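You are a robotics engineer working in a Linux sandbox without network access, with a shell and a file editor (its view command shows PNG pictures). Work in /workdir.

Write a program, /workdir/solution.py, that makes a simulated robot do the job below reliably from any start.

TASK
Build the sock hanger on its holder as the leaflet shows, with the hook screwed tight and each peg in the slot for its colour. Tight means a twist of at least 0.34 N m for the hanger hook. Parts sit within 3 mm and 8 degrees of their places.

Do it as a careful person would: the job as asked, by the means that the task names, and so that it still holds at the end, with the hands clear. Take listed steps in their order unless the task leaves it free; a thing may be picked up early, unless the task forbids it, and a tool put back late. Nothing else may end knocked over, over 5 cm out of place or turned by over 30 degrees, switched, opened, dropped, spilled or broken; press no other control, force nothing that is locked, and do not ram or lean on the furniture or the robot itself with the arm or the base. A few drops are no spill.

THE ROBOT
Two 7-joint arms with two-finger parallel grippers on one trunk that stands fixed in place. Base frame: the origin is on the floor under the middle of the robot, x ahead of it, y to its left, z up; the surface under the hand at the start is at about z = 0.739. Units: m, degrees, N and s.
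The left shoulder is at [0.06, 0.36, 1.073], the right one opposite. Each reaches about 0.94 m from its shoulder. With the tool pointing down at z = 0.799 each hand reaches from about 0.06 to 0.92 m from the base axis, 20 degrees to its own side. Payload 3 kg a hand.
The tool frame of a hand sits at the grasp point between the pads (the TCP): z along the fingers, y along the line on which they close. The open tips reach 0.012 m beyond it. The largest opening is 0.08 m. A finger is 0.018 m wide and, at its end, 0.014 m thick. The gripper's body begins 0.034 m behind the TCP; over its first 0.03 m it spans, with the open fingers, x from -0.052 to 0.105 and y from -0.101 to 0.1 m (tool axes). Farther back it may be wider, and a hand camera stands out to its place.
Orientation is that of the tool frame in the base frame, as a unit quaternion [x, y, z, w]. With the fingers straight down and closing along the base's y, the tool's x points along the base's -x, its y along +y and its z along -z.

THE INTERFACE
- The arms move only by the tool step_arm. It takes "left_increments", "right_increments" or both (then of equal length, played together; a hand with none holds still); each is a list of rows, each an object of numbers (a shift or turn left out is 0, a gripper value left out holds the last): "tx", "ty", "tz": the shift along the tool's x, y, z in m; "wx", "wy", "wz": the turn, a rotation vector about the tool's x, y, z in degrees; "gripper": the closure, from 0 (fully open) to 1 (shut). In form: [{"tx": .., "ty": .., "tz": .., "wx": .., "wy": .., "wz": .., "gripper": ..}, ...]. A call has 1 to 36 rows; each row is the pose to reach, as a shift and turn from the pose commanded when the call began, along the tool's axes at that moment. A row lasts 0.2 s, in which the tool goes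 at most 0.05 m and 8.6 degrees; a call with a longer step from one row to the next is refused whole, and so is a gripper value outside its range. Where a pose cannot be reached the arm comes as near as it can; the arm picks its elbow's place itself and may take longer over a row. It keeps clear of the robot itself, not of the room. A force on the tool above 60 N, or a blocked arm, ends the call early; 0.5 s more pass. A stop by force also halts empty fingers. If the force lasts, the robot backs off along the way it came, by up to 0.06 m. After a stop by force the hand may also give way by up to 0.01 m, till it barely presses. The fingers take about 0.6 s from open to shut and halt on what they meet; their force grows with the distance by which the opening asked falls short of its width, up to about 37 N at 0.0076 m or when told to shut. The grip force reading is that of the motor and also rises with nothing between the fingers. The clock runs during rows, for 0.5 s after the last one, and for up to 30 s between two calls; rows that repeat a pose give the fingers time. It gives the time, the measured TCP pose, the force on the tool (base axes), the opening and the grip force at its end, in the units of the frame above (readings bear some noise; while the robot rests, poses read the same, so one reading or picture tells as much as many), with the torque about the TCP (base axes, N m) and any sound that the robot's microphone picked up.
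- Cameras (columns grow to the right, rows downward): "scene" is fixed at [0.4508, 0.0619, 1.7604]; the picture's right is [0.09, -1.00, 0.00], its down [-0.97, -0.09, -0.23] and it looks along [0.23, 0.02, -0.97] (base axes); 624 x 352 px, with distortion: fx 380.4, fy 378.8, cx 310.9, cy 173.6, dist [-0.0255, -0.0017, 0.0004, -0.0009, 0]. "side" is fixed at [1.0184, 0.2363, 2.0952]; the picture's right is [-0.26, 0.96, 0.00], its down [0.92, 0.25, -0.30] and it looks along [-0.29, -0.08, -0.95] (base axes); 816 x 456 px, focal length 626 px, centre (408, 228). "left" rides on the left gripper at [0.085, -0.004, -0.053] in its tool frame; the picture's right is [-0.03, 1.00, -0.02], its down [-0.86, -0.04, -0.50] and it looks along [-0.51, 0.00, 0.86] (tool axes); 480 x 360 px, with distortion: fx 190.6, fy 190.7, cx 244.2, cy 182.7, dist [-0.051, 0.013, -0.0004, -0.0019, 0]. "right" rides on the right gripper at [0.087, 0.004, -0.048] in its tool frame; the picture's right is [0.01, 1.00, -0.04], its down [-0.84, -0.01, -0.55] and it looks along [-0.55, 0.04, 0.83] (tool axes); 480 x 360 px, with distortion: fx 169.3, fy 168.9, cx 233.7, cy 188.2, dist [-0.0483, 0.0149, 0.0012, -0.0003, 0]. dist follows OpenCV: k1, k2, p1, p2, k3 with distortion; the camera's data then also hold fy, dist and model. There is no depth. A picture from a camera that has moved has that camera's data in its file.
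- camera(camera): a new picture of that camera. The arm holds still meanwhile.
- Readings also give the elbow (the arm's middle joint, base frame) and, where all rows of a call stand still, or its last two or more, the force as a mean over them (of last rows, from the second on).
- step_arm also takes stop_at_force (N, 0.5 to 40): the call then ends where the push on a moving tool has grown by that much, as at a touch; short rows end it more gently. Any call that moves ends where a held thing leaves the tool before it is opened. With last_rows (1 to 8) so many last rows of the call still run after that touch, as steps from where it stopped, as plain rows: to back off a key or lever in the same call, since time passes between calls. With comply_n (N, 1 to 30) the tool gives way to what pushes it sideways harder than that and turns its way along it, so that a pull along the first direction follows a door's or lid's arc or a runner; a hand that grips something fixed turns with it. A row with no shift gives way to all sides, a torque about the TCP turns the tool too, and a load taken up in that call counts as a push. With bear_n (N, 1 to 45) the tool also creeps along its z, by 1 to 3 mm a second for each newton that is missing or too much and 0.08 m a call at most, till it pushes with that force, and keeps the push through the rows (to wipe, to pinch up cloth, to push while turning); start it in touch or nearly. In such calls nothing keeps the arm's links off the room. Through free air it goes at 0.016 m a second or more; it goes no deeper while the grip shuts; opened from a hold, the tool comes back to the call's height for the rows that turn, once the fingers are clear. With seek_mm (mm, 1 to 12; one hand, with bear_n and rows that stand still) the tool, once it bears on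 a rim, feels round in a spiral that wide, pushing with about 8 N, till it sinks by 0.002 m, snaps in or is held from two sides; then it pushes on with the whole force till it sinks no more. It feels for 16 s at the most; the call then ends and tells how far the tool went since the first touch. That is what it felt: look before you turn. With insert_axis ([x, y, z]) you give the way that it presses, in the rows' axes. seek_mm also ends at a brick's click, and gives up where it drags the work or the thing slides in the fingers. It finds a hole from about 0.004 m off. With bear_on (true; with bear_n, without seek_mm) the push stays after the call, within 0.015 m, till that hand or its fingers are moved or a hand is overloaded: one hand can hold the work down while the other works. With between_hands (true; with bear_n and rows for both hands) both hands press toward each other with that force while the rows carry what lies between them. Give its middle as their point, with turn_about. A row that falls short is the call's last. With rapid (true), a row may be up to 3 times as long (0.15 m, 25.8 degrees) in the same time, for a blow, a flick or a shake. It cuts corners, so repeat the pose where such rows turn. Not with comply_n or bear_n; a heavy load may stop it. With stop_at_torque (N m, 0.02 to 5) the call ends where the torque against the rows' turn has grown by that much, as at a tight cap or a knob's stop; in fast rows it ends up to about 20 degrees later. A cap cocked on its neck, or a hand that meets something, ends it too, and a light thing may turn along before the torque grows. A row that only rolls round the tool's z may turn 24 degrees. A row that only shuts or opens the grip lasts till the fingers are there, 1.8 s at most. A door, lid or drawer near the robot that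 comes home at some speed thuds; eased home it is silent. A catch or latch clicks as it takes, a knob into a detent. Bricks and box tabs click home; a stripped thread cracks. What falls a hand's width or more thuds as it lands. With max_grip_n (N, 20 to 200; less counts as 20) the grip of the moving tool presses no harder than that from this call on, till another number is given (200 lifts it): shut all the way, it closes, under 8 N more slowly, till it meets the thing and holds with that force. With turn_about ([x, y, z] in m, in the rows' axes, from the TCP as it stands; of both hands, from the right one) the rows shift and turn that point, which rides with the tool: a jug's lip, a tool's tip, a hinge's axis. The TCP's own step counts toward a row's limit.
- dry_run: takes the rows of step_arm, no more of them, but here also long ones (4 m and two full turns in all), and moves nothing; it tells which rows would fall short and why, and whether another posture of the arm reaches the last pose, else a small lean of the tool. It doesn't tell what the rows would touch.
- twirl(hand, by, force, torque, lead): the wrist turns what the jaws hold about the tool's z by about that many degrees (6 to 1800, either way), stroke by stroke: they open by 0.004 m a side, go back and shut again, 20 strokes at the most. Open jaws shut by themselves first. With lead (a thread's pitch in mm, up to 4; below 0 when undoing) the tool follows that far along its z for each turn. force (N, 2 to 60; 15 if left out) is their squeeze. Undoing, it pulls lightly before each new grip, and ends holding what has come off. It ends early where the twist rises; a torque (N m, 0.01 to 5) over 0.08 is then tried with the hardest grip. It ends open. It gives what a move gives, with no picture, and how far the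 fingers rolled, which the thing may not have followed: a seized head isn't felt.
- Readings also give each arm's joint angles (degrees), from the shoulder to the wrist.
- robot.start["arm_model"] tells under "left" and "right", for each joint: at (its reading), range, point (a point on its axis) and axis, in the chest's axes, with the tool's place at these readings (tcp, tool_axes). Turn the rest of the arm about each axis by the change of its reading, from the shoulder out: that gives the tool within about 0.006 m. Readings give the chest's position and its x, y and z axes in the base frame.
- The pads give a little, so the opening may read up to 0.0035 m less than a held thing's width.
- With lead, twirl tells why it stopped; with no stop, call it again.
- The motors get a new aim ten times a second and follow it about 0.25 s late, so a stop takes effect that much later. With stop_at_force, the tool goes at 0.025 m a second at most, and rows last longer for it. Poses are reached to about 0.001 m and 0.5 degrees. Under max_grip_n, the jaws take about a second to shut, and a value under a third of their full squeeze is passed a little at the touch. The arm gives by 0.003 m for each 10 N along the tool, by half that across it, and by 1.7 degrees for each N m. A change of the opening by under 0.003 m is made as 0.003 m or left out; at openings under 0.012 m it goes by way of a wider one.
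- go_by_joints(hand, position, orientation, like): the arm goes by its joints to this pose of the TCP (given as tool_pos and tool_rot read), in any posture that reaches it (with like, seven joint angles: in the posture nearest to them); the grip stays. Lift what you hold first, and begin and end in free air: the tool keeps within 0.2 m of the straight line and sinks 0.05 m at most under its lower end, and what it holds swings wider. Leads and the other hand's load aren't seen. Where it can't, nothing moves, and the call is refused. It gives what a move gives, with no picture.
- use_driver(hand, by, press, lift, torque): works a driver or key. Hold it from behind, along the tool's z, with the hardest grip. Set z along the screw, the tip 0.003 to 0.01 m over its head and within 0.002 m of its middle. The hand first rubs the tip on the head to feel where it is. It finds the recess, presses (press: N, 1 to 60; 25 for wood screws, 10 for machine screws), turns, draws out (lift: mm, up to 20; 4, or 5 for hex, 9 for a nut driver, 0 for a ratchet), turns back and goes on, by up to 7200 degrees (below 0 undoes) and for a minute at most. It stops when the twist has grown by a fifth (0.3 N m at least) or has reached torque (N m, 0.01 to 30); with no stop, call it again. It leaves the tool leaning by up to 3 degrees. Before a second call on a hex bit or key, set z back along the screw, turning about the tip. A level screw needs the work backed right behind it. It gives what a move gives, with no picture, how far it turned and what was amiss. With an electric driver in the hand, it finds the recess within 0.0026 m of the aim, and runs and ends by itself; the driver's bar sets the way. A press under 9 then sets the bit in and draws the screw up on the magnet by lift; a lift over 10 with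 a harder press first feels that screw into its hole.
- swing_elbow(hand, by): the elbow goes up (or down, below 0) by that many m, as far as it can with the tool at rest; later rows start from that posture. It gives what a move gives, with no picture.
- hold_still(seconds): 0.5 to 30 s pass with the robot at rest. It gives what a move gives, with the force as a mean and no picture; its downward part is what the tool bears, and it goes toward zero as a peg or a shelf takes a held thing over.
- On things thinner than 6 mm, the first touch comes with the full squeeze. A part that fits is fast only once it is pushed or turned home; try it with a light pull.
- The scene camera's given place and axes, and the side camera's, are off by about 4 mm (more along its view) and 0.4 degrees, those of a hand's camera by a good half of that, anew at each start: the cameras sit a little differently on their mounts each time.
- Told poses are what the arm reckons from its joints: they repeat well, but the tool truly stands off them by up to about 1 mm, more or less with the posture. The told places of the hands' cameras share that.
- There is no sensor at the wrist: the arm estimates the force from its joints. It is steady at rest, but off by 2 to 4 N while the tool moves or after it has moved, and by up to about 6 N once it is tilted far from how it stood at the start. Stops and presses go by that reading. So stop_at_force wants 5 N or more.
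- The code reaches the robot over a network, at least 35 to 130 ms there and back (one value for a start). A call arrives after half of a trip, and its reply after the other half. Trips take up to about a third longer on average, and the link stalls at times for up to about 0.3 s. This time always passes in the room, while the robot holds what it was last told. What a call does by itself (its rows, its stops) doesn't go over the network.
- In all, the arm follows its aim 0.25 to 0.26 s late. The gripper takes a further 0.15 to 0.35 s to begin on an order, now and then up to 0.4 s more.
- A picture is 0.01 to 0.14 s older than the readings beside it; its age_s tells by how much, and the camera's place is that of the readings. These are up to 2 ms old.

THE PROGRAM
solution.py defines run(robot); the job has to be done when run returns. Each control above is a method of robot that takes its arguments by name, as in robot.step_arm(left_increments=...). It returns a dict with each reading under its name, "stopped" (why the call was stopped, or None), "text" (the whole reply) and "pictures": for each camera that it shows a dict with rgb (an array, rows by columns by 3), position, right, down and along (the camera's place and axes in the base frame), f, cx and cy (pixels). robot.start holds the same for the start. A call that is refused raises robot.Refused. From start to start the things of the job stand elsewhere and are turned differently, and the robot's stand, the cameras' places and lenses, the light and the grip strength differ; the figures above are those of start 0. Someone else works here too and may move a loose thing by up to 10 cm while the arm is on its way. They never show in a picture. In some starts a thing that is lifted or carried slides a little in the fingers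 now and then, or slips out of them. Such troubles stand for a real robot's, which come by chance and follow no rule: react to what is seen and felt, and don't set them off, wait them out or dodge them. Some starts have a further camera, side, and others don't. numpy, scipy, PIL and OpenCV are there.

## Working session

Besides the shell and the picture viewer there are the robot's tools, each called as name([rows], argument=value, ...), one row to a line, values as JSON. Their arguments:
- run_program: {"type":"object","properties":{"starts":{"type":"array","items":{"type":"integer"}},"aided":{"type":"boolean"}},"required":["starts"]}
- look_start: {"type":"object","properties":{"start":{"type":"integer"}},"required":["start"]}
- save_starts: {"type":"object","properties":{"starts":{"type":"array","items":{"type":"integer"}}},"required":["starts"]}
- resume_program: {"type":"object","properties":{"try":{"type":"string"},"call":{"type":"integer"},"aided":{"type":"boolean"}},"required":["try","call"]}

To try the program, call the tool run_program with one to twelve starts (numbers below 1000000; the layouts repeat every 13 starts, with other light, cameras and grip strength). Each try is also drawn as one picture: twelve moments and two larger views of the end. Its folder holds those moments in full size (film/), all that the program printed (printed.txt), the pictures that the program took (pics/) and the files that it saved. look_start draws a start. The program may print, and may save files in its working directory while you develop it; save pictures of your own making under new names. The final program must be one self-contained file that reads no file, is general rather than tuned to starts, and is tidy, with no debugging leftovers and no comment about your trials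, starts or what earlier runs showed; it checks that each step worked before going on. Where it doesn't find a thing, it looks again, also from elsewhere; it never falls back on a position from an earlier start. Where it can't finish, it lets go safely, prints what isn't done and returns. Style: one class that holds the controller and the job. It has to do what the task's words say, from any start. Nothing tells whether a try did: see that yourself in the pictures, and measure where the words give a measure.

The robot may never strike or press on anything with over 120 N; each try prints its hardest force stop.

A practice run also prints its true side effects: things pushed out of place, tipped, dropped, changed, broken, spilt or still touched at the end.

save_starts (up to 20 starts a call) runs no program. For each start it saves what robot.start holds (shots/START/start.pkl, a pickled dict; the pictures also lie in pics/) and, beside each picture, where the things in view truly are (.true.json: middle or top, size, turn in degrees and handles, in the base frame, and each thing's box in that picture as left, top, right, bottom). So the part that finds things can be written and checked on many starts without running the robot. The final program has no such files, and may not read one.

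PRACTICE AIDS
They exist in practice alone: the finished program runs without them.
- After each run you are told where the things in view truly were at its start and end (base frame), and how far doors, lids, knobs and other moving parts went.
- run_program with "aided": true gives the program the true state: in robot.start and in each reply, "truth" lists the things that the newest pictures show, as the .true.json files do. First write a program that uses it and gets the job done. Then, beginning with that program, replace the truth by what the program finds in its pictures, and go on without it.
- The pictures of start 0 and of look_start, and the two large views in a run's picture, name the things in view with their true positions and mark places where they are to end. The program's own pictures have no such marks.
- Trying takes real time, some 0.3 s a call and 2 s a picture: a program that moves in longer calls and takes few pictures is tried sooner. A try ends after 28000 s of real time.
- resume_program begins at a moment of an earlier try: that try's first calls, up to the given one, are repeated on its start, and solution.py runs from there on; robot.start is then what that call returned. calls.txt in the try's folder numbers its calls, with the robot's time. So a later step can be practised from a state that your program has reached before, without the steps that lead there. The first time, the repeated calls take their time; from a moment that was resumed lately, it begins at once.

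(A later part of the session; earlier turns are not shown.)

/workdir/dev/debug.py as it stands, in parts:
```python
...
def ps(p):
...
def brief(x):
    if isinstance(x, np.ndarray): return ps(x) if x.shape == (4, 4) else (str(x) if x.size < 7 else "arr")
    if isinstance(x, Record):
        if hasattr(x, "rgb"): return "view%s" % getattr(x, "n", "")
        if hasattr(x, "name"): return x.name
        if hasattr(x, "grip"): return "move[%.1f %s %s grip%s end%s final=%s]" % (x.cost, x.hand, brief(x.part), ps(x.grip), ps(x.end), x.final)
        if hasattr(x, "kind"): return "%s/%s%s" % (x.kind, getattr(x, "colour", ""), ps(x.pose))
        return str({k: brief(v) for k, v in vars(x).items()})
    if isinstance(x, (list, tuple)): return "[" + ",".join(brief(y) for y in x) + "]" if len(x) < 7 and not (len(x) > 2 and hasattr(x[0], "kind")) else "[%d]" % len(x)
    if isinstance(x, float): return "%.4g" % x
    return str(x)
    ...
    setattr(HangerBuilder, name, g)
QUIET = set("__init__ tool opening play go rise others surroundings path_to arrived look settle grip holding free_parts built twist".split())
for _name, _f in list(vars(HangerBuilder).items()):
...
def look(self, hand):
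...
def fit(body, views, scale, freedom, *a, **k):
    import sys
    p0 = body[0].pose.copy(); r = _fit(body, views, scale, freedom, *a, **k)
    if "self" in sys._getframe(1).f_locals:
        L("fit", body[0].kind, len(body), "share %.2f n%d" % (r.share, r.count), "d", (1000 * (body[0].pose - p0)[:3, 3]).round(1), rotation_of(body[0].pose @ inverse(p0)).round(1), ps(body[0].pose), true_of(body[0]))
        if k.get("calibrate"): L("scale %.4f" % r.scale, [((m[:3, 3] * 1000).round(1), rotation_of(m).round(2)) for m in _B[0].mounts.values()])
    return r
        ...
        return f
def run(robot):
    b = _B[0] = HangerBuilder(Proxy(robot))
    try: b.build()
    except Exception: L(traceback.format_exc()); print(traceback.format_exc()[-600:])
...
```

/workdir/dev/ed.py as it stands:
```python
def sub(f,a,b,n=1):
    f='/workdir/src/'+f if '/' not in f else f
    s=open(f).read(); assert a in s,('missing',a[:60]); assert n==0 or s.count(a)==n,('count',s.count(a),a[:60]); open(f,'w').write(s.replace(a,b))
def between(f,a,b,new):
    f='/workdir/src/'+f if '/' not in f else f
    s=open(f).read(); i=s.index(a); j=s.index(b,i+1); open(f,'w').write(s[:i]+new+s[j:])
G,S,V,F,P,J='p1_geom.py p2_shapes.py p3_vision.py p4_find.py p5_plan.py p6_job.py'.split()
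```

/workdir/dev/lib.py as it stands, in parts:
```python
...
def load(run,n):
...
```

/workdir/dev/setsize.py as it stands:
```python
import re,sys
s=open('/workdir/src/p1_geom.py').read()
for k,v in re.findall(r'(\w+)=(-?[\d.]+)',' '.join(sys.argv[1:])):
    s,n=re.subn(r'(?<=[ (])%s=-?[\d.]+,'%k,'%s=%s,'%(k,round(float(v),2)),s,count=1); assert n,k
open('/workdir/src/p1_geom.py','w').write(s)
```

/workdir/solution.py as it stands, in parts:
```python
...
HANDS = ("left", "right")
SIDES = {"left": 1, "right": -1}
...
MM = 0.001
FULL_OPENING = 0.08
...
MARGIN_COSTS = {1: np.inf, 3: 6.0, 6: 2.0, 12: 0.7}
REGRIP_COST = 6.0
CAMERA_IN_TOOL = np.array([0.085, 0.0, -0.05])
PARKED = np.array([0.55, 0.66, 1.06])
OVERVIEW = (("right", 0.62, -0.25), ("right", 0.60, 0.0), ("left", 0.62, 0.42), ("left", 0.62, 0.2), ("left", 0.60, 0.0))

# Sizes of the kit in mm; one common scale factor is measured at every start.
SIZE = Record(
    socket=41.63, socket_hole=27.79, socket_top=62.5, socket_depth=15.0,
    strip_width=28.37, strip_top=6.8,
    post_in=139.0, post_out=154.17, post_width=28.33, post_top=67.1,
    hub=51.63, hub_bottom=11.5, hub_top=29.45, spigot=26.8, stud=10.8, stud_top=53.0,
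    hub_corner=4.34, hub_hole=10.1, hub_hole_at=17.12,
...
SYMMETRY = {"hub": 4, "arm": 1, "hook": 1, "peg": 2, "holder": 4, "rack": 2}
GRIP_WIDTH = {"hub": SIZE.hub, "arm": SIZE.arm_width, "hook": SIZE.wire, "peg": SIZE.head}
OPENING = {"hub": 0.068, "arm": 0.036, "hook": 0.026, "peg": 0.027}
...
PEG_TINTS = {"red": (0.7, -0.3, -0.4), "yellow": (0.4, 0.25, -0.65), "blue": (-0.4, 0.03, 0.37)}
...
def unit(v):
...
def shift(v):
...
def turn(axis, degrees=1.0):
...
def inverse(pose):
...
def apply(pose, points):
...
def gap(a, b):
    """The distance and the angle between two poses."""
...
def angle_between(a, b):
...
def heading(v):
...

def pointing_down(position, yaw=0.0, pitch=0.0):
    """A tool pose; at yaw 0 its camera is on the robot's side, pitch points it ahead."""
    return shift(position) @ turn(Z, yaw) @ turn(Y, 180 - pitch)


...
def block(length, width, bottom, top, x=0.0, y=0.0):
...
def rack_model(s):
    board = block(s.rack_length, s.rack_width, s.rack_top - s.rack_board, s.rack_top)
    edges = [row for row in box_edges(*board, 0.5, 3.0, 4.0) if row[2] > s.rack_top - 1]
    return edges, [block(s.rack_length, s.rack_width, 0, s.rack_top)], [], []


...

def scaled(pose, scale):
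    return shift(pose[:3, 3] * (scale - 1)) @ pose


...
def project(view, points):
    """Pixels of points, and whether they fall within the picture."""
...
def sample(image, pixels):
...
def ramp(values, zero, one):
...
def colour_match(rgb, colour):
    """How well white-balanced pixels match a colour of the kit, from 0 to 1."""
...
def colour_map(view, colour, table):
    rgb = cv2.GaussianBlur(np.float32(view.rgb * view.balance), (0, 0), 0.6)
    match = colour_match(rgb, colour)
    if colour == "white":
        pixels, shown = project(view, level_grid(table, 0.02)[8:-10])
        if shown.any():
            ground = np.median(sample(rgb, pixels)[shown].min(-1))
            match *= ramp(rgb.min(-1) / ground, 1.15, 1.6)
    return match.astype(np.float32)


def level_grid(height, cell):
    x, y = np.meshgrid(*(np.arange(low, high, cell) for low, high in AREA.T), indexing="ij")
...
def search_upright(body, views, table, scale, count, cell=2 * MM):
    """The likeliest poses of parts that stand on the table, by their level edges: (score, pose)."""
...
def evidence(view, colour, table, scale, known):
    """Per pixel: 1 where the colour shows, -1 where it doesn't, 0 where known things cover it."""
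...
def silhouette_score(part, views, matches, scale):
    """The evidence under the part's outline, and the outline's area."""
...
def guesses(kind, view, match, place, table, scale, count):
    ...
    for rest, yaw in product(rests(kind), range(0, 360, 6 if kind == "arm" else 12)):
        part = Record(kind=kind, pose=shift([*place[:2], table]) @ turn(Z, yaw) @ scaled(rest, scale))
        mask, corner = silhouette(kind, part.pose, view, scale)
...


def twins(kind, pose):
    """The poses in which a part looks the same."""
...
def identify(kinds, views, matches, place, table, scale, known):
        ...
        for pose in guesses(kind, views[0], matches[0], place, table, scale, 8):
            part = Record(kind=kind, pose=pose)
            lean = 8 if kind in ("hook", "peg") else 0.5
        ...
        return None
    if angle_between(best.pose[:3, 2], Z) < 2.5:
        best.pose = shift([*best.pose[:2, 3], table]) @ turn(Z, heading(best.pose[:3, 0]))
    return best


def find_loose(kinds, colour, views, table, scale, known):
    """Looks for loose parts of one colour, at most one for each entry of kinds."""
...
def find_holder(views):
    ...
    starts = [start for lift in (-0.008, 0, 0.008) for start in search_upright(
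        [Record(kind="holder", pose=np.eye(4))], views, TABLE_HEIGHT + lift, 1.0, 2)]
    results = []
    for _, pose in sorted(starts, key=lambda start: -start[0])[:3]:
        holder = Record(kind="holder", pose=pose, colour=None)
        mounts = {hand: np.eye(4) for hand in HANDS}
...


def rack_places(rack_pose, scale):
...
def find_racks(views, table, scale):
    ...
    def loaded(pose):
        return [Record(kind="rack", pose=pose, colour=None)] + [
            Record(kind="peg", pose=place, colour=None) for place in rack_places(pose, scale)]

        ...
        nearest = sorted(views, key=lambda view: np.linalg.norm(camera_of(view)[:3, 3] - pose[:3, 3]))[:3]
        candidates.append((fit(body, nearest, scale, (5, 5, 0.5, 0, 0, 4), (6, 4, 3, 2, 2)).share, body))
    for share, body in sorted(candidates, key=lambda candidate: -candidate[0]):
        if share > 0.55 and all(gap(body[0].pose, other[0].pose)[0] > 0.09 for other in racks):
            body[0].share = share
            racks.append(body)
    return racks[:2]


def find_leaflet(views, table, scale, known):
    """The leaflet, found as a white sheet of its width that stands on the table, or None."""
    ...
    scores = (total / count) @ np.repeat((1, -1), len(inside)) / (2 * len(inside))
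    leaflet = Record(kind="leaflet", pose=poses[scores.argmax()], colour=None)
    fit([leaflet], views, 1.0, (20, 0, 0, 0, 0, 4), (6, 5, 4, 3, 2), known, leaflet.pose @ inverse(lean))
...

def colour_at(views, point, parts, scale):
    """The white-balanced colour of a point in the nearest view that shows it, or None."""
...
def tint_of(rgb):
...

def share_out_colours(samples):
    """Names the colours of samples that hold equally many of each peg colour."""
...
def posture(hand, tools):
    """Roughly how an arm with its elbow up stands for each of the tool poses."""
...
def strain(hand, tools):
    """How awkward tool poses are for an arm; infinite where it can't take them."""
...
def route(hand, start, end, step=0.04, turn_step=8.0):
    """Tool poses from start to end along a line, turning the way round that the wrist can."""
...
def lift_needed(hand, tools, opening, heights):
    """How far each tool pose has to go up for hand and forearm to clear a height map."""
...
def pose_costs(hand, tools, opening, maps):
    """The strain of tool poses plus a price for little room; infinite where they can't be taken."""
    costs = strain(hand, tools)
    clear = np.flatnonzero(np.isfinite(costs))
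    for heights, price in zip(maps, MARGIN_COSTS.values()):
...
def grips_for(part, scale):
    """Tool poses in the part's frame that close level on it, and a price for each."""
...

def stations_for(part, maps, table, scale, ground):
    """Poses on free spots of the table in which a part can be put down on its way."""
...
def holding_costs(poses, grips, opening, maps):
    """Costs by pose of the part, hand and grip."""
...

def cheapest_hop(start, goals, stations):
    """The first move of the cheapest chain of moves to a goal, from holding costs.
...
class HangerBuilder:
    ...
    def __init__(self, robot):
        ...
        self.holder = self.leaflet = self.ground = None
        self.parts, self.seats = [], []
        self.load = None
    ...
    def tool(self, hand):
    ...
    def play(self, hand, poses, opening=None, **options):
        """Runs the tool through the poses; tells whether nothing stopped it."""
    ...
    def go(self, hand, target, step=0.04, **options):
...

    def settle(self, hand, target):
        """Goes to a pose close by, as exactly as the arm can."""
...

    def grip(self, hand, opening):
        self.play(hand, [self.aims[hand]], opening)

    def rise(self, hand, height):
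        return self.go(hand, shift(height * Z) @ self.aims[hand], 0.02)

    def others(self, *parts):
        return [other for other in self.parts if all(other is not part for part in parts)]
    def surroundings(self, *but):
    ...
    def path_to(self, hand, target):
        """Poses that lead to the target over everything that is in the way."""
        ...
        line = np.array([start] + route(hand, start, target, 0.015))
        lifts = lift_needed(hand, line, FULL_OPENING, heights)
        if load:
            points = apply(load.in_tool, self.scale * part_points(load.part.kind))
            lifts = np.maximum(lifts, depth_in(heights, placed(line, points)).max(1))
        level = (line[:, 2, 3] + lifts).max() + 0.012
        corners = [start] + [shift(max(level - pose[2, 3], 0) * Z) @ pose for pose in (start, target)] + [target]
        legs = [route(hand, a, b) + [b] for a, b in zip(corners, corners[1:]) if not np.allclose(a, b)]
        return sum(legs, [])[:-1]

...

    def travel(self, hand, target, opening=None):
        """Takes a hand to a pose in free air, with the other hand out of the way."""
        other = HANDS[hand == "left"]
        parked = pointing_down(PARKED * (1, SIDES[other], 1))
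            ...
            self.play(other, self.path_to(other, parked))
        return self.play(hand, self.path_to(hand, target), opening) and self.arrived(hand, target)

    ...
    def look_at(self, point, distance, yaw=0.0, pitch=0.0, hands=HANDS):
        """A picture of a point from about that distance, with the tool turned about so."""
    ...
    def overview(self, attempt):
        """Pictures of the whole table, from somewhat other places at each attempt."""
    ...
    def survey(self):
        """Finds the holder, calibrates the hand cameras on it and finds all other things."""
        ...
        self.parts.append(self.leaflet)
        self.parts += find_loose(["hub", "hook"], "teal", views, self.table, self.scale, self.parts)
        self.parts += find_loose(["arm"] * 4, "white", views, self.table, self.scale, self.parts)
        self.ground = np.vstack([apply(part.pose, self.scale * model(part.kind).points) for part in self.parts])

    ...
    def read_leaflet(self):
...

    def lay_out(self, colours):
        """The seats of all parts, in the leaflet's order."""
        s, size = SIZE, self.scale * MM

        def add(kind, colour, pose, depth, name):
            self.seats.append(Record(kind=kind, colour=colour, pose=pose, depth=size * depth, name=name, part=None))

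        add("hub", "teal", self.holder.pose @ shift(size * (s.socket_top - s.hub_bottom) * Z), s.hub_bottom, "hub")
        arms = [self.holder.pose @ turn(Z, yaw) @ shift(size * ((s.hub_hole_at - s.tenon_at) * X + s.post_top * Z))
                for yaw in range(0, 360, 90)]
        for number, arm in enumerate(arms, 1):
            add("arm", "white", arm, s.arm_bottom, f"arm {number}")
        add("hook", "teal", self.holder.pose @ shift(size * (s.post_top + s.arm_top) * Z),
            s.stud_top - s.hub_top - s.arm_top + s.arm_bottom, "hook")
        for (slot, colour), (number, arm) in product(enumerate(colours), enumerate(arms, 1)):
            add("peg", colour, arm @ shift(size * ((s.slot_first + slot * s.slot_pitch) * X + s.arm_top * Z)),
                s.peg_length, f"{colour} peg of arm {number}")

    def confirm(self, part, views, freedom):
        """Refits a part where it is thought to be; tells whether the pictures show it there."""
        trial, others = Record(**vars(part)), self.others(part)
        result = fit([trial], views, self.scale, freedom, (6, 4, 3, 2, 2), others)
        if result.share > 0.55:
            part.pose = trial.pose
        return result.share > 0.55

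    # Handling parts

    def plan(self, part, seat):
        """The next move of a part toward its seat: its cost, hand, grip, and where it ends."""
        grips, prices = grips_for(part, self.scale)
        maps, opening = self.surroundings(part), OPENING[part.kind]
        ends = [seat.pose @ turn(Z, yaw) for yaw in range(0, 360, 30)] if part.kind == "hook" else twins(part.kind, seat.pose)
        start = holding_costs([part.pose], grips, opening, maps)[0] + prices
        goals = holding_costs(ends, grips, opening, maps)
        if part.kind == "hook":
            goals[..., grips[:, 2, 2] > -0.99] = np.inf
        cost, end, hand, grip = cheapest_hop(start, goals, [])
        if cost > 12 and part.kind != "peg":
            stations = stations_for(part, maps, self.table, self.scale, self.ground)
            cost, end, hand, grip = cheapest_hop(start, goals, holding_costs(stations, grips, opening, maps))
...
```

View /workdir/tmp/a.png

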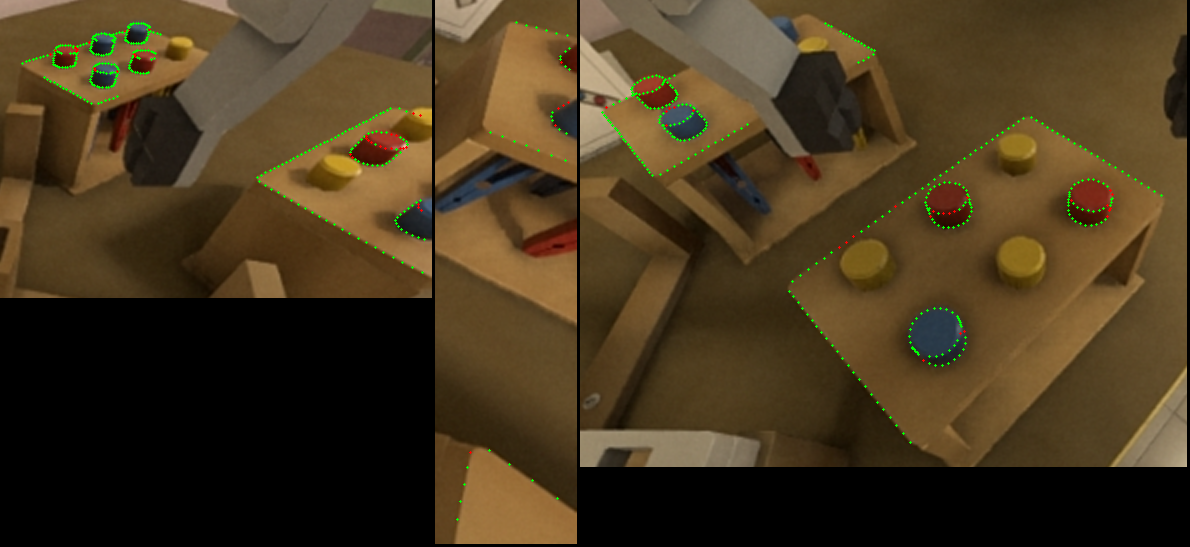

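```bash
cd /workdir && export OMP_NUM_THREADS=1 && python3 dev/setsize.py rack_length=148.7 rack_width=91.7 head=18.75 head_height=10.6 rack_pitch=43.75 rack_row=45.8 && python3 - <<'E'
import sys; sys.path.insert(0,'dev')
from ed import *
sub(S,"    return edges, [block(s.rack_length, s.rack_width, 0, s.rack_top)], [], []","    base = block(s.rack_length + 8, s.rack_width + 8, 0, 5)\n    return edges, [base, block(s.rack_length, s.rack_width, 0, s.rack_top)], [], []")
sub(F,"(5, 5, 0.5, 0, 0, 4), (6, 4","(5, 5, 0, 0, 0, 4), (6, 4")
sub(F,'''        return [Record(kind="rack", pose=pose, colour=None)] + [
            Record(kind="peg", pose=place, colour=None) for place in rack_places(pose, scale)]''','''        rack = new_part("rack", pose)
        return [rack] + [new_part("peg", place, rack=rack) for place in rack_places(pose, scale)]''')
sub(F,'Record(kind="holder", pose=pose, colour=None)','new_part("holder", pose)')
sub(F,'Record(kind="holder", pose=np.eye(4))','new_part("holder", np.eye(4))')
sub(F,'Record(kind="leaflet", pose=poses[scores.argmax()], colour=None)','new_part("leaflet", poses[scores.argmax()])')
sub(F,'Record(kind=kind, pose=pose)','new_part(kind, pose)')
sub(F,'Record(kind=kind, pose=shift(','new_part(kind, shift(')
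sub(F,"            body[0].share = share\n","")
sub(S,"def scaled(",'''def new_part(kind, pose, colour=None, rack=None):
    return Record(kind=kind, pose=pose, colour=colour, rack=rack)


def scaled(''')
between(F,'''    if colour == "white":
        pixels, shown''','''    return match.astype''','''    pixels, shown = project(view, level_grid(table, 0.02)[8:-10])
    if shown.any():
        ground = np.median(sample(rgb, pixels)[shown], axis=0)
        if colour == "white":
            match *= ramp(rgb.min(-1) / ground.min(), 1.15, 1.6)
        elif colour_match(ground, colour) > 0.1:
            match *= ramp(rgb.max(-1) / ground.max(), 1.15, 1.5)
''')
sub(G,"REGRIP_COST = 6.0\n","""REGRIP_COST = 6.0

SOCKET_PLAY = 2.0
THREAD_LEAD = 1.7 * MM
TIGHT_TWIST = 0.5
""")
sub(P,"    costs = strain(hand, tools)\n","    costs = np.maximum(strain(hand, tools), strain(hand, shift(0.08 * Z) @ tools))\n")
between(J,"    def settle(","    def grip(","")
sub(J,"self.parts, self.seats = [], []","self.parts, self.lost, self.seats, self.failed_moves = [], [], [], []")
between(J,"    def rise(","    def others(",'''    def hover(self, hand, pose, height):
        """A pose at least that far over another, where the hand may open wide."""
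        heights = self.surroundings()[-1]
        return shift(max(height, lift_needed(hand, pose[None], FULL_OPENING, heights)[0] + 5 * MM) * Z) @ pose

    def press(self, hand, target, force):
        """Lowers the tool to the target and beyond until it meets that force; gives how far above it stopped."""
        if self.go(hand, shift(4 * MM * Z) @ target, 5 * MM, stop_at_force=force):
            self.go(hand, shift(-(2 + 0.45 * force) * MM * Z) @ target, 2 * MM, stop_at_force=force)
        return self.tool(hand)[2, 3] - target[2, 3]

    def feel_in(self, hand):
        """Feels round for the hole on whose rim the load bears, then takes the push off."""
        down = -self.aims[hand][2, :3]
        self.play(hand, [self.aims[hand]] * 3, bear_n=10, seek_mm=4, insert_axis=down.tolist())
        felt = self.tool(hand)
        self.aims[hand] = shift(-0.4 * MM * max(self.reading[hand + "_ft_force"][2], 0) * Z) @ felt
        self.go(hand, felt)

''')
sub(J,"        lifts = lift_needed(hand, line, FULL_OPENING, heights)\n","        lifts = np.max([lift_needed(hand, line, opening, heights) for opening in (0.01, 0.045, FULL_OPENING)], 0)\n")
sub(J,'''        self.parts += find_loose(["hub", "hook"], "teal", views, self.table, self.scale, self.parts)
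        self.parts += find_loose(["arm"] * 4, "white", views, self.table, self.scale, self.parts)
''','''        for kinds, colour in ((["hub", "hook"], "teal"), (["arm"] * 4, "white")):
            for part in find_loose(kinds, colour, views, self.table, self.scale, self.parts):
                self.parts.append(part)
                kinds.remove(part.kind)
            self.lost += [new_part(kind, shift(0.2 * Y) @ self.holder.pose, colour) for kind in kinds]
        for part in list(self.lost):
            self.search(part)
''')
between(J,"    def lay_out(","def run(",'''    def lay_out(self, colours):
        """The seats of all parts, grouped in the leaflet's steps."""
        s, size = SIZE, self.scale * MM

        def seat(kind, colour, name, on, place, depth, yaw=0):
            local = turn(Z, yaw) @ shift(size * place)
            return new_place(on.pose @ local, size * depth, on, local, kind=kind, colour=colour, name=name)

        holder = new_place(self.holder.pose, part=self.holder)
        hub = seat("hub", "teal", "hub", holder, (s.socket_top - s.hub_bottom) * Z, s.hub_bottom)
        arm_place = (s.hub_hole_at - s.tenon_at) * X + (s.hub_top - s.arm_bottom) * Z
        arms = [seat("arm", "white", f"arm {n + 1}", hub, arm_place, s.arm_bottom, 90 * n) for n in range(4)]
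        hook_height = arm_place[2] + s.arm_top
        hook = seat("hook", "teal", "hook", hub, hook_height * Z, s.stud_top - hook_height)
        pegs = [[seat("peg", colour, f"{colour} peg of {arm.name}", arm,
                      (s.slot_first + slot * s.slot_pitch) * X + s.arm_top * Z, s.peg_length) for arm in arms]
                for slot, colour in enumerate(colours)]
        return [[hub], arms, [hook], *pegs]

    def built(self, *kinds):
        return [seat.part for seat in self.seats if seat.part is not None and seat.kind in kinds]

    def with_pegs(self, rack):
        return [rack] + [part for part in self.parts if part.rack is rack]

    def refit(self, body, views, freedom, frame=None):
        """Fits parts anew near where they are thought to be; tells whether the pictures show them there."""
        before = [part.pose for part in body]
        shown = fit(body, views, self.scale, freedom, (6, 4, 3, 2, 2), self.others(*body), frame).share > 0.55
        for part, pose in zip(body, before):
            part.pose = part.pose if shown else pose
        return shown

    def shows_colour(self, part, views):
        if part.kind == "peg" and part.pose[2, 2] > 0.9:
            rgb = colour_at(views, apply(part.pose, MM * SIZE.head_height * Z), [], self.scale)
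            return rgb is not None and nearest_colour(rgb) == part.colour
        matches = [evidence(view, part.colour, self.table, self.scale, self.others(part)) for view in views]
        score, area = silhouette_score(part, views, matches, self.scale)
        return score > 0.2 * area

    def confirm(self, part, views):
        """Tells whether a loose part still is about where it was, and measures it anew."""
        if part.rack is not None:
            shown = self.refit(self.with_pegs(part.rack), views, (3, 3, 0, 0, 0, 2))
        elif is_upright(part):
            shown = self.refit([part], views, (4, 4, 0, 0, 0, 4))
        else:
            shown = self.refit([part], views, (4, 4, 0.2, 1, 1, 4))
        return shown and self.shows_colour(part, views)

    def search(self, part, attempts=2):
        """Looks for a part that isn't where it was thought to be: first around there, then all over the table."""
        rack, near = part.rack, np.r_[part.pose[:2, 3], self.table]
        self.lost = [other for other in self.lost if other is not part]
        views = []
        for attempt in range(attempts + 1):
            views += self.overview(attempt - 1) if attempt else [self.look_at(near, 0.3, yaw) for yaw in (-50, 50)]
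            if rack is not None and refind_rack(self.with_pegs(rack), views, self.table, self.scale, self.parts):
                if self.confirm(part, views):
                    return
            self.parts = self.others(part) if rack is None else self.parts
            for found in find_loose([part.kind], part.colour, views, self.table, self.scale, self.others(part)):
                self.parts = self.others(part) + [found]
                return
        self.parts, part.rack = self.others(part), None
        self.lost.append(part)

    # Planning

    def stations(self, part, maps):
        """Places where a part can be put down to be taken anew."""
        if part.kind != "peg":
            return [new_place(pose) for pose in free_spots(part, maps, self.table, self.scale, self.ground)]
        racks = [new_place(rack.pose, part=rack) for rack in self.parts if rack.kind == "rack"]
        return [new_place(rack.pose @ local, self.scale * MM * SIZE.peg_length, rack, local)
                for rack, local in product(racks, rack_places(np.eye(4), self.scale))
                if all(gap(rack.pose @ local, other.pose)[0] > 0.015 for other in self.parts)]

    def plan(self, part, seat):
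        """The next move of a part toward its seat: the cost of the whole way, hand, grip, place and end pose."""
        grips, prices = grips_for(part, self.scale)
        maps, opening = self.surroundings(part), OPENING[part.kind]
        start = holding_costs([part.pose], grips, opening, maps)[0] + prices
        for failed in self.failed_moves:
            if failed.part is part:
                start[HANDS.index(failed.hand)] += [3 * (gap(grip, failed.grip)[1] < 8) for grip in grips]
        # The thread will drag the hub through its play in the socket, so hub and arms are set that far round.
        lead = self.holder.pose @ turn(Z, -SOCKET_PLAY * (part.kind == "arm")) @ inverse(self.holder.pose)
        ways = 12 if part.kind == "hook" else SYMMETRY[part.kind]
        ends = [(seat, lead @ seat.pose @ turn(Z, 360 * n / ways)) for n in range(ways)]
        goals = holding_costs([pose for _, pose in ends], grips, opening, maps)
        if part.kind == "hook":
            goals += screwing_costs([pose for _, pose in ends], grips)
        cost, end, hand, grip = cheapest_hop(start, goals, [])
        if cost > 1.5 * REGRIP_COST:
            stops = [(place, pose) for place in self.stations(part, maps)
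                     for pose in (twins("peg", place.pose) if place.on else [place.pose])]
            stations = holding_costs([pose for _, pose in stops], grips, opening, maps)
            cost, end, hand, grip = cheapest_hop(start, goals, stations)
            ends += stops
        return Record(cost=cost, part=part, hand=HANDS[hand], grip=grips[grip], place=ends[end][0], end=ends[end][1])

    def next_move(self, seats):
        """The move to make for a step's empty seats, with the loose parts shared out among them, or None."""
        kind, colour = seats[0].kind, seats[0].colour
        loose = [part for part in self.others(*self.built(kind)) if (part.kind, part.colour) == (kind, colour)]
        moves = [[self.plan(part, seat) for part in loose] for seat in seats]
        pairs = linear_sum_assignment([[min(move.cost, 1000) for move in row] for row in moves])
        chosen = [moves[i][j] for i, j in zip(*pairs) if np.isfinite(moves[i][j].cost)]
        return max(chosen, key=lambda move: move.cost, default=None)

    # Handling parts

    def holding(self):
        width = self.scale * MM * GRIP_WIDTH[self.load.part.kind]
        return abs(self.opening(self.load.hand) - width) < 3.5 * MM

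    def reach_for(self, hand, target, opening):
        """Brings the open fingers down round a part; tells whether nothing was in their way."""
        self.grip(hand, opening)
        if self.go(hand, shift(0.04 * Z) @ target, 0.02):
            self.go(hand, target, 5 * MM, stop_at_force=9)
        return gap(self.tool(hand), target)[0] < 3 * MM

    def pick(self, move):
        """Takes the part; gives None if it has to be planned for anew, else whether it is held."""
        hand, part = move.hand, move.part
        if not self.travel(hand, self.hover(hand, part.pose @ move.grip, 0.06), FULL_OPENING):
            return False
        if not self.confirm(part, [self.look(hand)]):
            return self.search(part)
        target = part.pose @ move.grip
        if np.isinf(pose_costs(hand, target[None], OPENING[part.kind], self.surroundings(part))[0]):
            return None
        if self.reach_for(hand, target, OPENING[part.kind]):
            self.grip(hand, 0.0)
            self.load = Record(part=part, hand=hand, in_tool=inverse(move.grip))
            if self.holding():
                self.go(hand, shift((0.085 if part.kind == "peg" else 0.025) * Z) @ target, 0.012)
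                return True
            self.load = None
            self.grip(hand, max(OPENING[part.kind], self.opening(hand) + 8 * MM))
        self.go(hand, self.hover(hand, self.aims[hand], 0.04), 0.02)
        return False

    def aim(self, move):
        """Brings the load over its place by a picture that shows both; gives the tool's end pose, or None."""
        hand, part, place = move.hand, move.part, move.place
        above = shift((place.depth + 8 * MM) * Z)
        target = move.end @ inverse(self.load.in_tool)
        for _ in range(3):
            if not (self.holding() and self.travel(hand, above @ target) and self.holding()):
                return None
            view = self.look(hand)
            self.load.in_tool = measure_held(part, view, self.scale, self.others(part))
            end = move.end
            if place.on is not None:
                guides = self.with_pegs(place.on.part) + (self.built("arm") if part.kind == "hook" else [])
                seen = [Record(**vars(guide)) for guide in guides]
                fit(seen, [view], self.scale, (2, 2, 0, 0, 0, 1), (5, 4, 3, 2, 2), self.others(*guides))
                mate = self.scale * MM * SIZE.tenon_at * X * (part.kind == "arm")
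                end = shift(apply(seen[0].pose @ place.local, mate) - apply(end, mate)) @ end
            before, target = target, end @ inverse(self.load.in_tool)
            distance, angle = gap(before, target)
            if distance < 4 * MM and angle < 3:
                break
        self.play(hand, route(hand, self.aims[hand], above @ target, 5 * MM) + [above @ target])
        return target if self.holding() else None

    def insert(self, move, target):
        """Lowers the load into its place, feeling for the way where it catches; tells whether it went in."""
        hand, kind = move.hand, move.part.kind
        proud = move.place.depth - 1.5 * MM if kind == "hook" else 0
        left = self.press(hand, shift(proud * Z) @ target, 7)
        for _ in range(2):
            if left < 2.5 * MM or not self.holding():
                break
            self.feel_in(hand)
            target = shift((self.tool(hand) - target)[:3, 3] * (1, 1, 0)) @ target
            left = self.press(hand, shift(proud * Z) @ target, 15)
        if left < 2.5 * MM and kind == "hub":
            self.go(hand, move.part.pose @ turn(Z, -SOCKET_PLAY - 0.5) @ inverse(self.load.in_tool))
        return left < 2.5 * MM and self.holding()

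    def let_go(self):
        hand, kind = self.load.hand, self.load.part.kind
        self.load = None
        self.grip(hand, max(OPENING[kind], self.opening(hand) + 8 * MM))
        self.go(hand, self.hover(hand, self.aims[hand], 0.045), 0.015)

    def twist(self, hand):
        return self.reading[hand + "_wrist_torque"][2]

    def tighten(self, hand, idle_twist):
        """Turns the held hook on by single degrees; tells whether the twist rose to tight."""
        for _ in range(25):
            self.play(hand, [self.aims[hand] @ turn(Z, 1.0)])
            twists = [self.twist(hand) - idle_twist]
            while len(twists) < 3 and np.mean(twists) > TIGHT_TWIST - 0.1:
                self.play(hand, [self.aims[hand]])
                twists.append(self.twist(hand) - idle_twist)
            if len(twists) == 3 and np.mean(twists) > TIGHT_TWIST:
                return True
        return False

    def screw(self, move):
        """Runs the hook down the stud in half turns, letting go of its ring to go back; tells whether it is tight."""
        hand, hook, idle_twists = move.hand, move.part, [self.twist(move.hand)]
        grip, pose = inverse(self.load.in_tool), levelled(move.part.pose)
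        for stroke in range(22):
            by = max(SIDES[hand] * posture(hand, pose @ grip).roll + 100, 10)
            turns = [pose @ turn(Z, -angle) @ shift(-self.scale * THREAD_LEAD * angle / 360 * Z)
                     for angle in np.linspace(0, by, int(by / 8) + 2)]
            if self.play(hand, [shift(-MM * Z) @ turned @ grip for turned in turns], stop_at_torque=0.3):
                idle_twists.append(self.twist(hand))
            elif self.holding() and self.tighten(hand, np.median(idle_twists)):
                return True
            pose = shift(turns[-1][:3, 3]) @ turn(Z, heading(hook.pose[:3, 0]))
            grip = max((move.grip, move.grip @ turn(Z, 180)), key=lambda g: SIDES[hand] * posture(hand, pose @ g).roll)
            load, self.load, hook.pose = self.load, None, pose
            self.grip(hand, 0.06)
            self.go(hand, pose @ grip)
            if stroke % 3 == 1 and self.refit([hook], [self.look(hand)], (0.3, 0.3, 3, 0, 0, 5)):
                pose = shift([*pose[:2, 3], hook.pose[2, 3]]) @ turn(Z, heading(pose[:3, 0]))
                self.go(hand, pose @ grip)
            self.grip(hand, 0.0)
            self.load, load.in_tool = load, inverse(grip)
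            if not self.holding():
                break
        return False

    def sits(self, part, place, views):
        """Tells whether the pictures show the part in its place."""
        wanted = place.on.part.pose @ place.local
        part.pose = shift(wanted[:3, 3]) @ turn(Z, heading((part.pose if part.kind == "hook" else wanted)[:3, 0]))
        freedom = (0.5, 0.5, 2, 0, 0, 0) if part.kind == "peg" else (2, 2, 2, 0.3, 0.3, 3)
        shown = self.refit([part], views, freedom) and self.shows_colour(part, views)
        offset = part.pose[:3, 3] - wanted[:3, 3]
        if not shown or abs(offset[2]) > 2.5 * MM or np.linalg.norm(offset) > 6 * MM or not is_upright(part):
            return False
        part.pose = levelled(shift(-offset[2] * Z) @ part.pose)
        return True

    def carry_out(self, move):
        """Takes a part to its place, and sees that it is there or else where it went."""
        hand, part, place = move.hand, move.part, move.place
        picked = self.pick(move)
        if not picked:
            self.failed_moves += [move] if picked is False else []
            return
        part.rack = None
        target = self.aim(move)
        done = target is not None and self.insert(move, target)
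        if done and part.kind == "hook" and place.on is not None:
            done = self.screw(move)
        self.let_go()
        if done and place.on is None:
            part.pose = move.end
        elif done and self.sits(part, place, [self.look(hand)]):
            place.part = part
            part.rack = place.on.part if place.on.part.kind == "rack" else None
        else:
            self.failed_moves.append(move)
            self.search(part)

    def square_up(self):
        """Centres the arms over their posts: the fingers close on the one that is farthest off."""
        arms = [seat for seat in self.seats if seat.kind == "arm"]
        for attempt in range(5):
            view = self.look_at(apply(self.holder.pose, 0.08 * Z), 0.24)
            holder = Record(**vars(self.holder))
            fit([holder], [view], self.scale, (2, 2, 0, 0, 0, 1), others=self.others(self.holder))
            for seat in arms:
                self.refit([seat.part] + [other.part for other in self.seats if other.on is seat and other.part],
                           [view], (3, 3, 0, 0, 0, 3))
            wanted = [holder.pose @ inverse(self.holder.pose) @ seat.pose for seat in arms]
            offsets = [abs((inverse(pose) @ seat.part.pose)[1, 3]) for seat, pose in zip(arms, wanted)]
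            if max(offsets) < 1.3 * MM or attempt == 4:
                return max(offsets) < 3 * MM
            grips, _ = grips_for(arms[0].part, self.scale)
            costs = np.array([holding_costs([pose], grips, 0.05, self.surroundings(seat.part))[0] - offset / (0.2 * MM)
                              for seat, pose, offset in zip(arms, wanted, offsets)]) - grips[:, 0, 3] / 0.03
            arm, hand, grip = np.unravel_index(costs.argmin(), costs.shape)
            hand, target = HANDS[hand], wanted[arm] @ grips[grip]
            if np.isfinite(costs.min()) and self.travel(hand, self.hover(hand, target, 0.05)):
                if self.reach_for(hand, target, 0.05):
                    self.grip(hand, self.scale * MM * SIZE.arm_width - MM)
                    self.grip(hand, 0.04)
                self.go(hand, self.hover(hand, self.aims[hand], 0.05), 0.02)

    # The job

    def do_step(self, seats):
        """Fills the seats of one step of the leaflet."""
        self.failed_moves = []
        for _ in range(8 + 4 * len(seats)):
            empty = [seat for seat in seats if seat.part is None]
            if not empty:
                return
            move = self.next_move(empty)
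            if move is None:
                break
            self.carry_out(move)
        if any(seat.part is None for seat in seats):
            raise RuntimeError(f"no {seats[0].colour} {seats[0].kind} could be brought to its seat")

    def build(self):
        self.survey()
        steps = self.lay_out(self.read_leaflet())
        self.seats = sum(steps, [])
        for seats in steps:
            self.do_step(seats)
            if seats[0].kind == "hook" or seats is steps[-1]:
                self.square_up()
        for hand in HANDS:
            self.park(hand)


''')
between(J,'''        other = HANDS[hand == "left"]''','''        return self.play(hand, self.path_to(hand, target), opening)''','''        self.park(HANDS[hand == "left"])
''')
sub(J,"    def travel(",'''    def park(self, hand):
        parked = pointing_down(PARKED * (1, SIDES[hand], 1))
        if gap(self.tool(hand), parked)[0] > 0.03:
            self.play(hand, self.path_to(hand, parked))

    def travel(''')
sub(J,"level = (line[:, 2, 3] + lifts).max() + 0.012","level = (line[:, 2, 3] + lifts).max() + 0.012 if len(line) > 3 else 0")
sub(J,"        return sum(legs, [])[:-1]","        return sum(legs, [])[:-1] or [target]")
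sub(P,"def stations_for(","def free_spots(")
sub(P,"def cheapest_hop(",'''def screwing_costs(poses, grips):
    """Admits only grips along the hook's axis, and favours those that leave the wrist a long first stroke."""
    tools = np.reshape(poses, (-1, 1, 4, 4)) @ grips
    costs = np.stack([np.abs(SIDES[hand] * posture(hand, tools).roll - 90) / 40 for hand in HANDS], 1)
    return np.where(grips[:, 2, 2] < -0.99, costs, np.inf)


def new_place(pose, depth=0.0, on=None, local=None, part=None, **names):
    """Where a part goes: it sinks in by depth, at the pose local of the part that fills the place it is on."""
    return Record(pose=pose, depth=depth, on=on, local=local, part=part, **names)


def cheapest_hop(''')
sub(G,"def pointing_down(",'''def levelled(pose):
    return shift(pose[:3, 3]) @ turn(Z, heading(pose[:3, 0]))


def pointing_down(''')
sub(S,"def scaled(",'''def is_upright(part):
    return angle_between(part.pose[:3, 2], Z) < 2.5


def scaled(''')
between(F,"    if angle_between(best.pose[:3, 2], Z) < 2.5:","    return best\n",'''    if is_upright(best):
        best.pose = levelled(shift((table - best.pose[2, 3]) * Z) @ best.pose)
''')
sub(F,"def share_out_colours(",'''def nearest_colour(rgb):
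    """The peg colour that a sample shows, or None if it is too pale."""
    strength, name = max((tint_of(rgb) @ unit(tint), name) for name, tint in PEG_TINTS.items())
    return name if strength > 0.15 else None


def share_out_colours(''')
sub(F,"def find_leaflet(",'''def refind_rack(body, views, table, scale, known):
    """Finds a rack with its pegs again after it has been moved; tells whether it did."""
    was = body[0].pose
    alone = [new_part(part.kind, inverse(was) @ part.pose) for part in body]
    taken = [part.pose for part in known if part.kind == "rack" and part is not body[0]]
    for _, pose in search_upright(alone, views, table, scale, 6):
        pose = min(twins("rack", pose), key=lambda twin: gap(twin, was)[1])
        trial = [new_part(part.kind, pose @ part.pose) for part in alone]
        if (all(gap(pose, other)[0] > 0.08 for other in taken)
                and fit(trial, views, scale, (5, 5, 0, 0, 0, 4), (6, 4, 3, 2, 2)).share > 0.6):
            for part, found in zip(body, trial):
                part.pose = found.pose
            return True
    return False


def measure_held(part, view, scale, others):
    """The pose in the tool of a part between the fingers; it may have slid or turned on the pads."""
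    best = 0.45, part.pose
    slides = sorted(product((0, -6, 6), (0, -4, 5), (0, -10, 10, -20, 20)), key=np.linalg.norm)
    for x, z, pitch in slides:
        trial = new_part(part.kind, view.tool @ shift(MM * (x * X + z * Z)) @ turn(Y, pitch) @ inverse(view.tool) @ part.pose)
        result = fit([trial], [view], scale, (1.5, 0.5, 1.5, 0.05, 3, 0.1), (6, 4, 3, 2, 2), others, view.tool)
        if result.share > best[0] + 0.05:
            best = result.share, trial.pose
        if best[0] > 0.7:
            break
    return inverse(view.tool) @ best[1]


def find_leaflet(''')
sub('dev/debug.py','if "self" in sys._getframe(1).f_locals:','if "self" in sys._getframe(1).f_locals or sys._getframe(1).f_code.co_name == "measure_held":')
sub('dev/debug.py','settle grip holding','plan hover with_pegs stations refit park grip holding')
sub('dev/debug.py','ps(x.end), x.final)','ps(x.end), getattr(x.place, "name", "station"))')
sub('dev/debug.py','        if hasattr(x, "grip")','        if hasattr(x, "depth"): return "station"\n        if hasattr(x, "grip")')
E
cat src/p*.py dev/debug.py > solution.py; python3 -m pyflakes solution.py 2>&1 | head; python3 -c "import ast;ast.parse(open('solution.py').read())"
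```

```text
python3.13: No module named pyflakes
```

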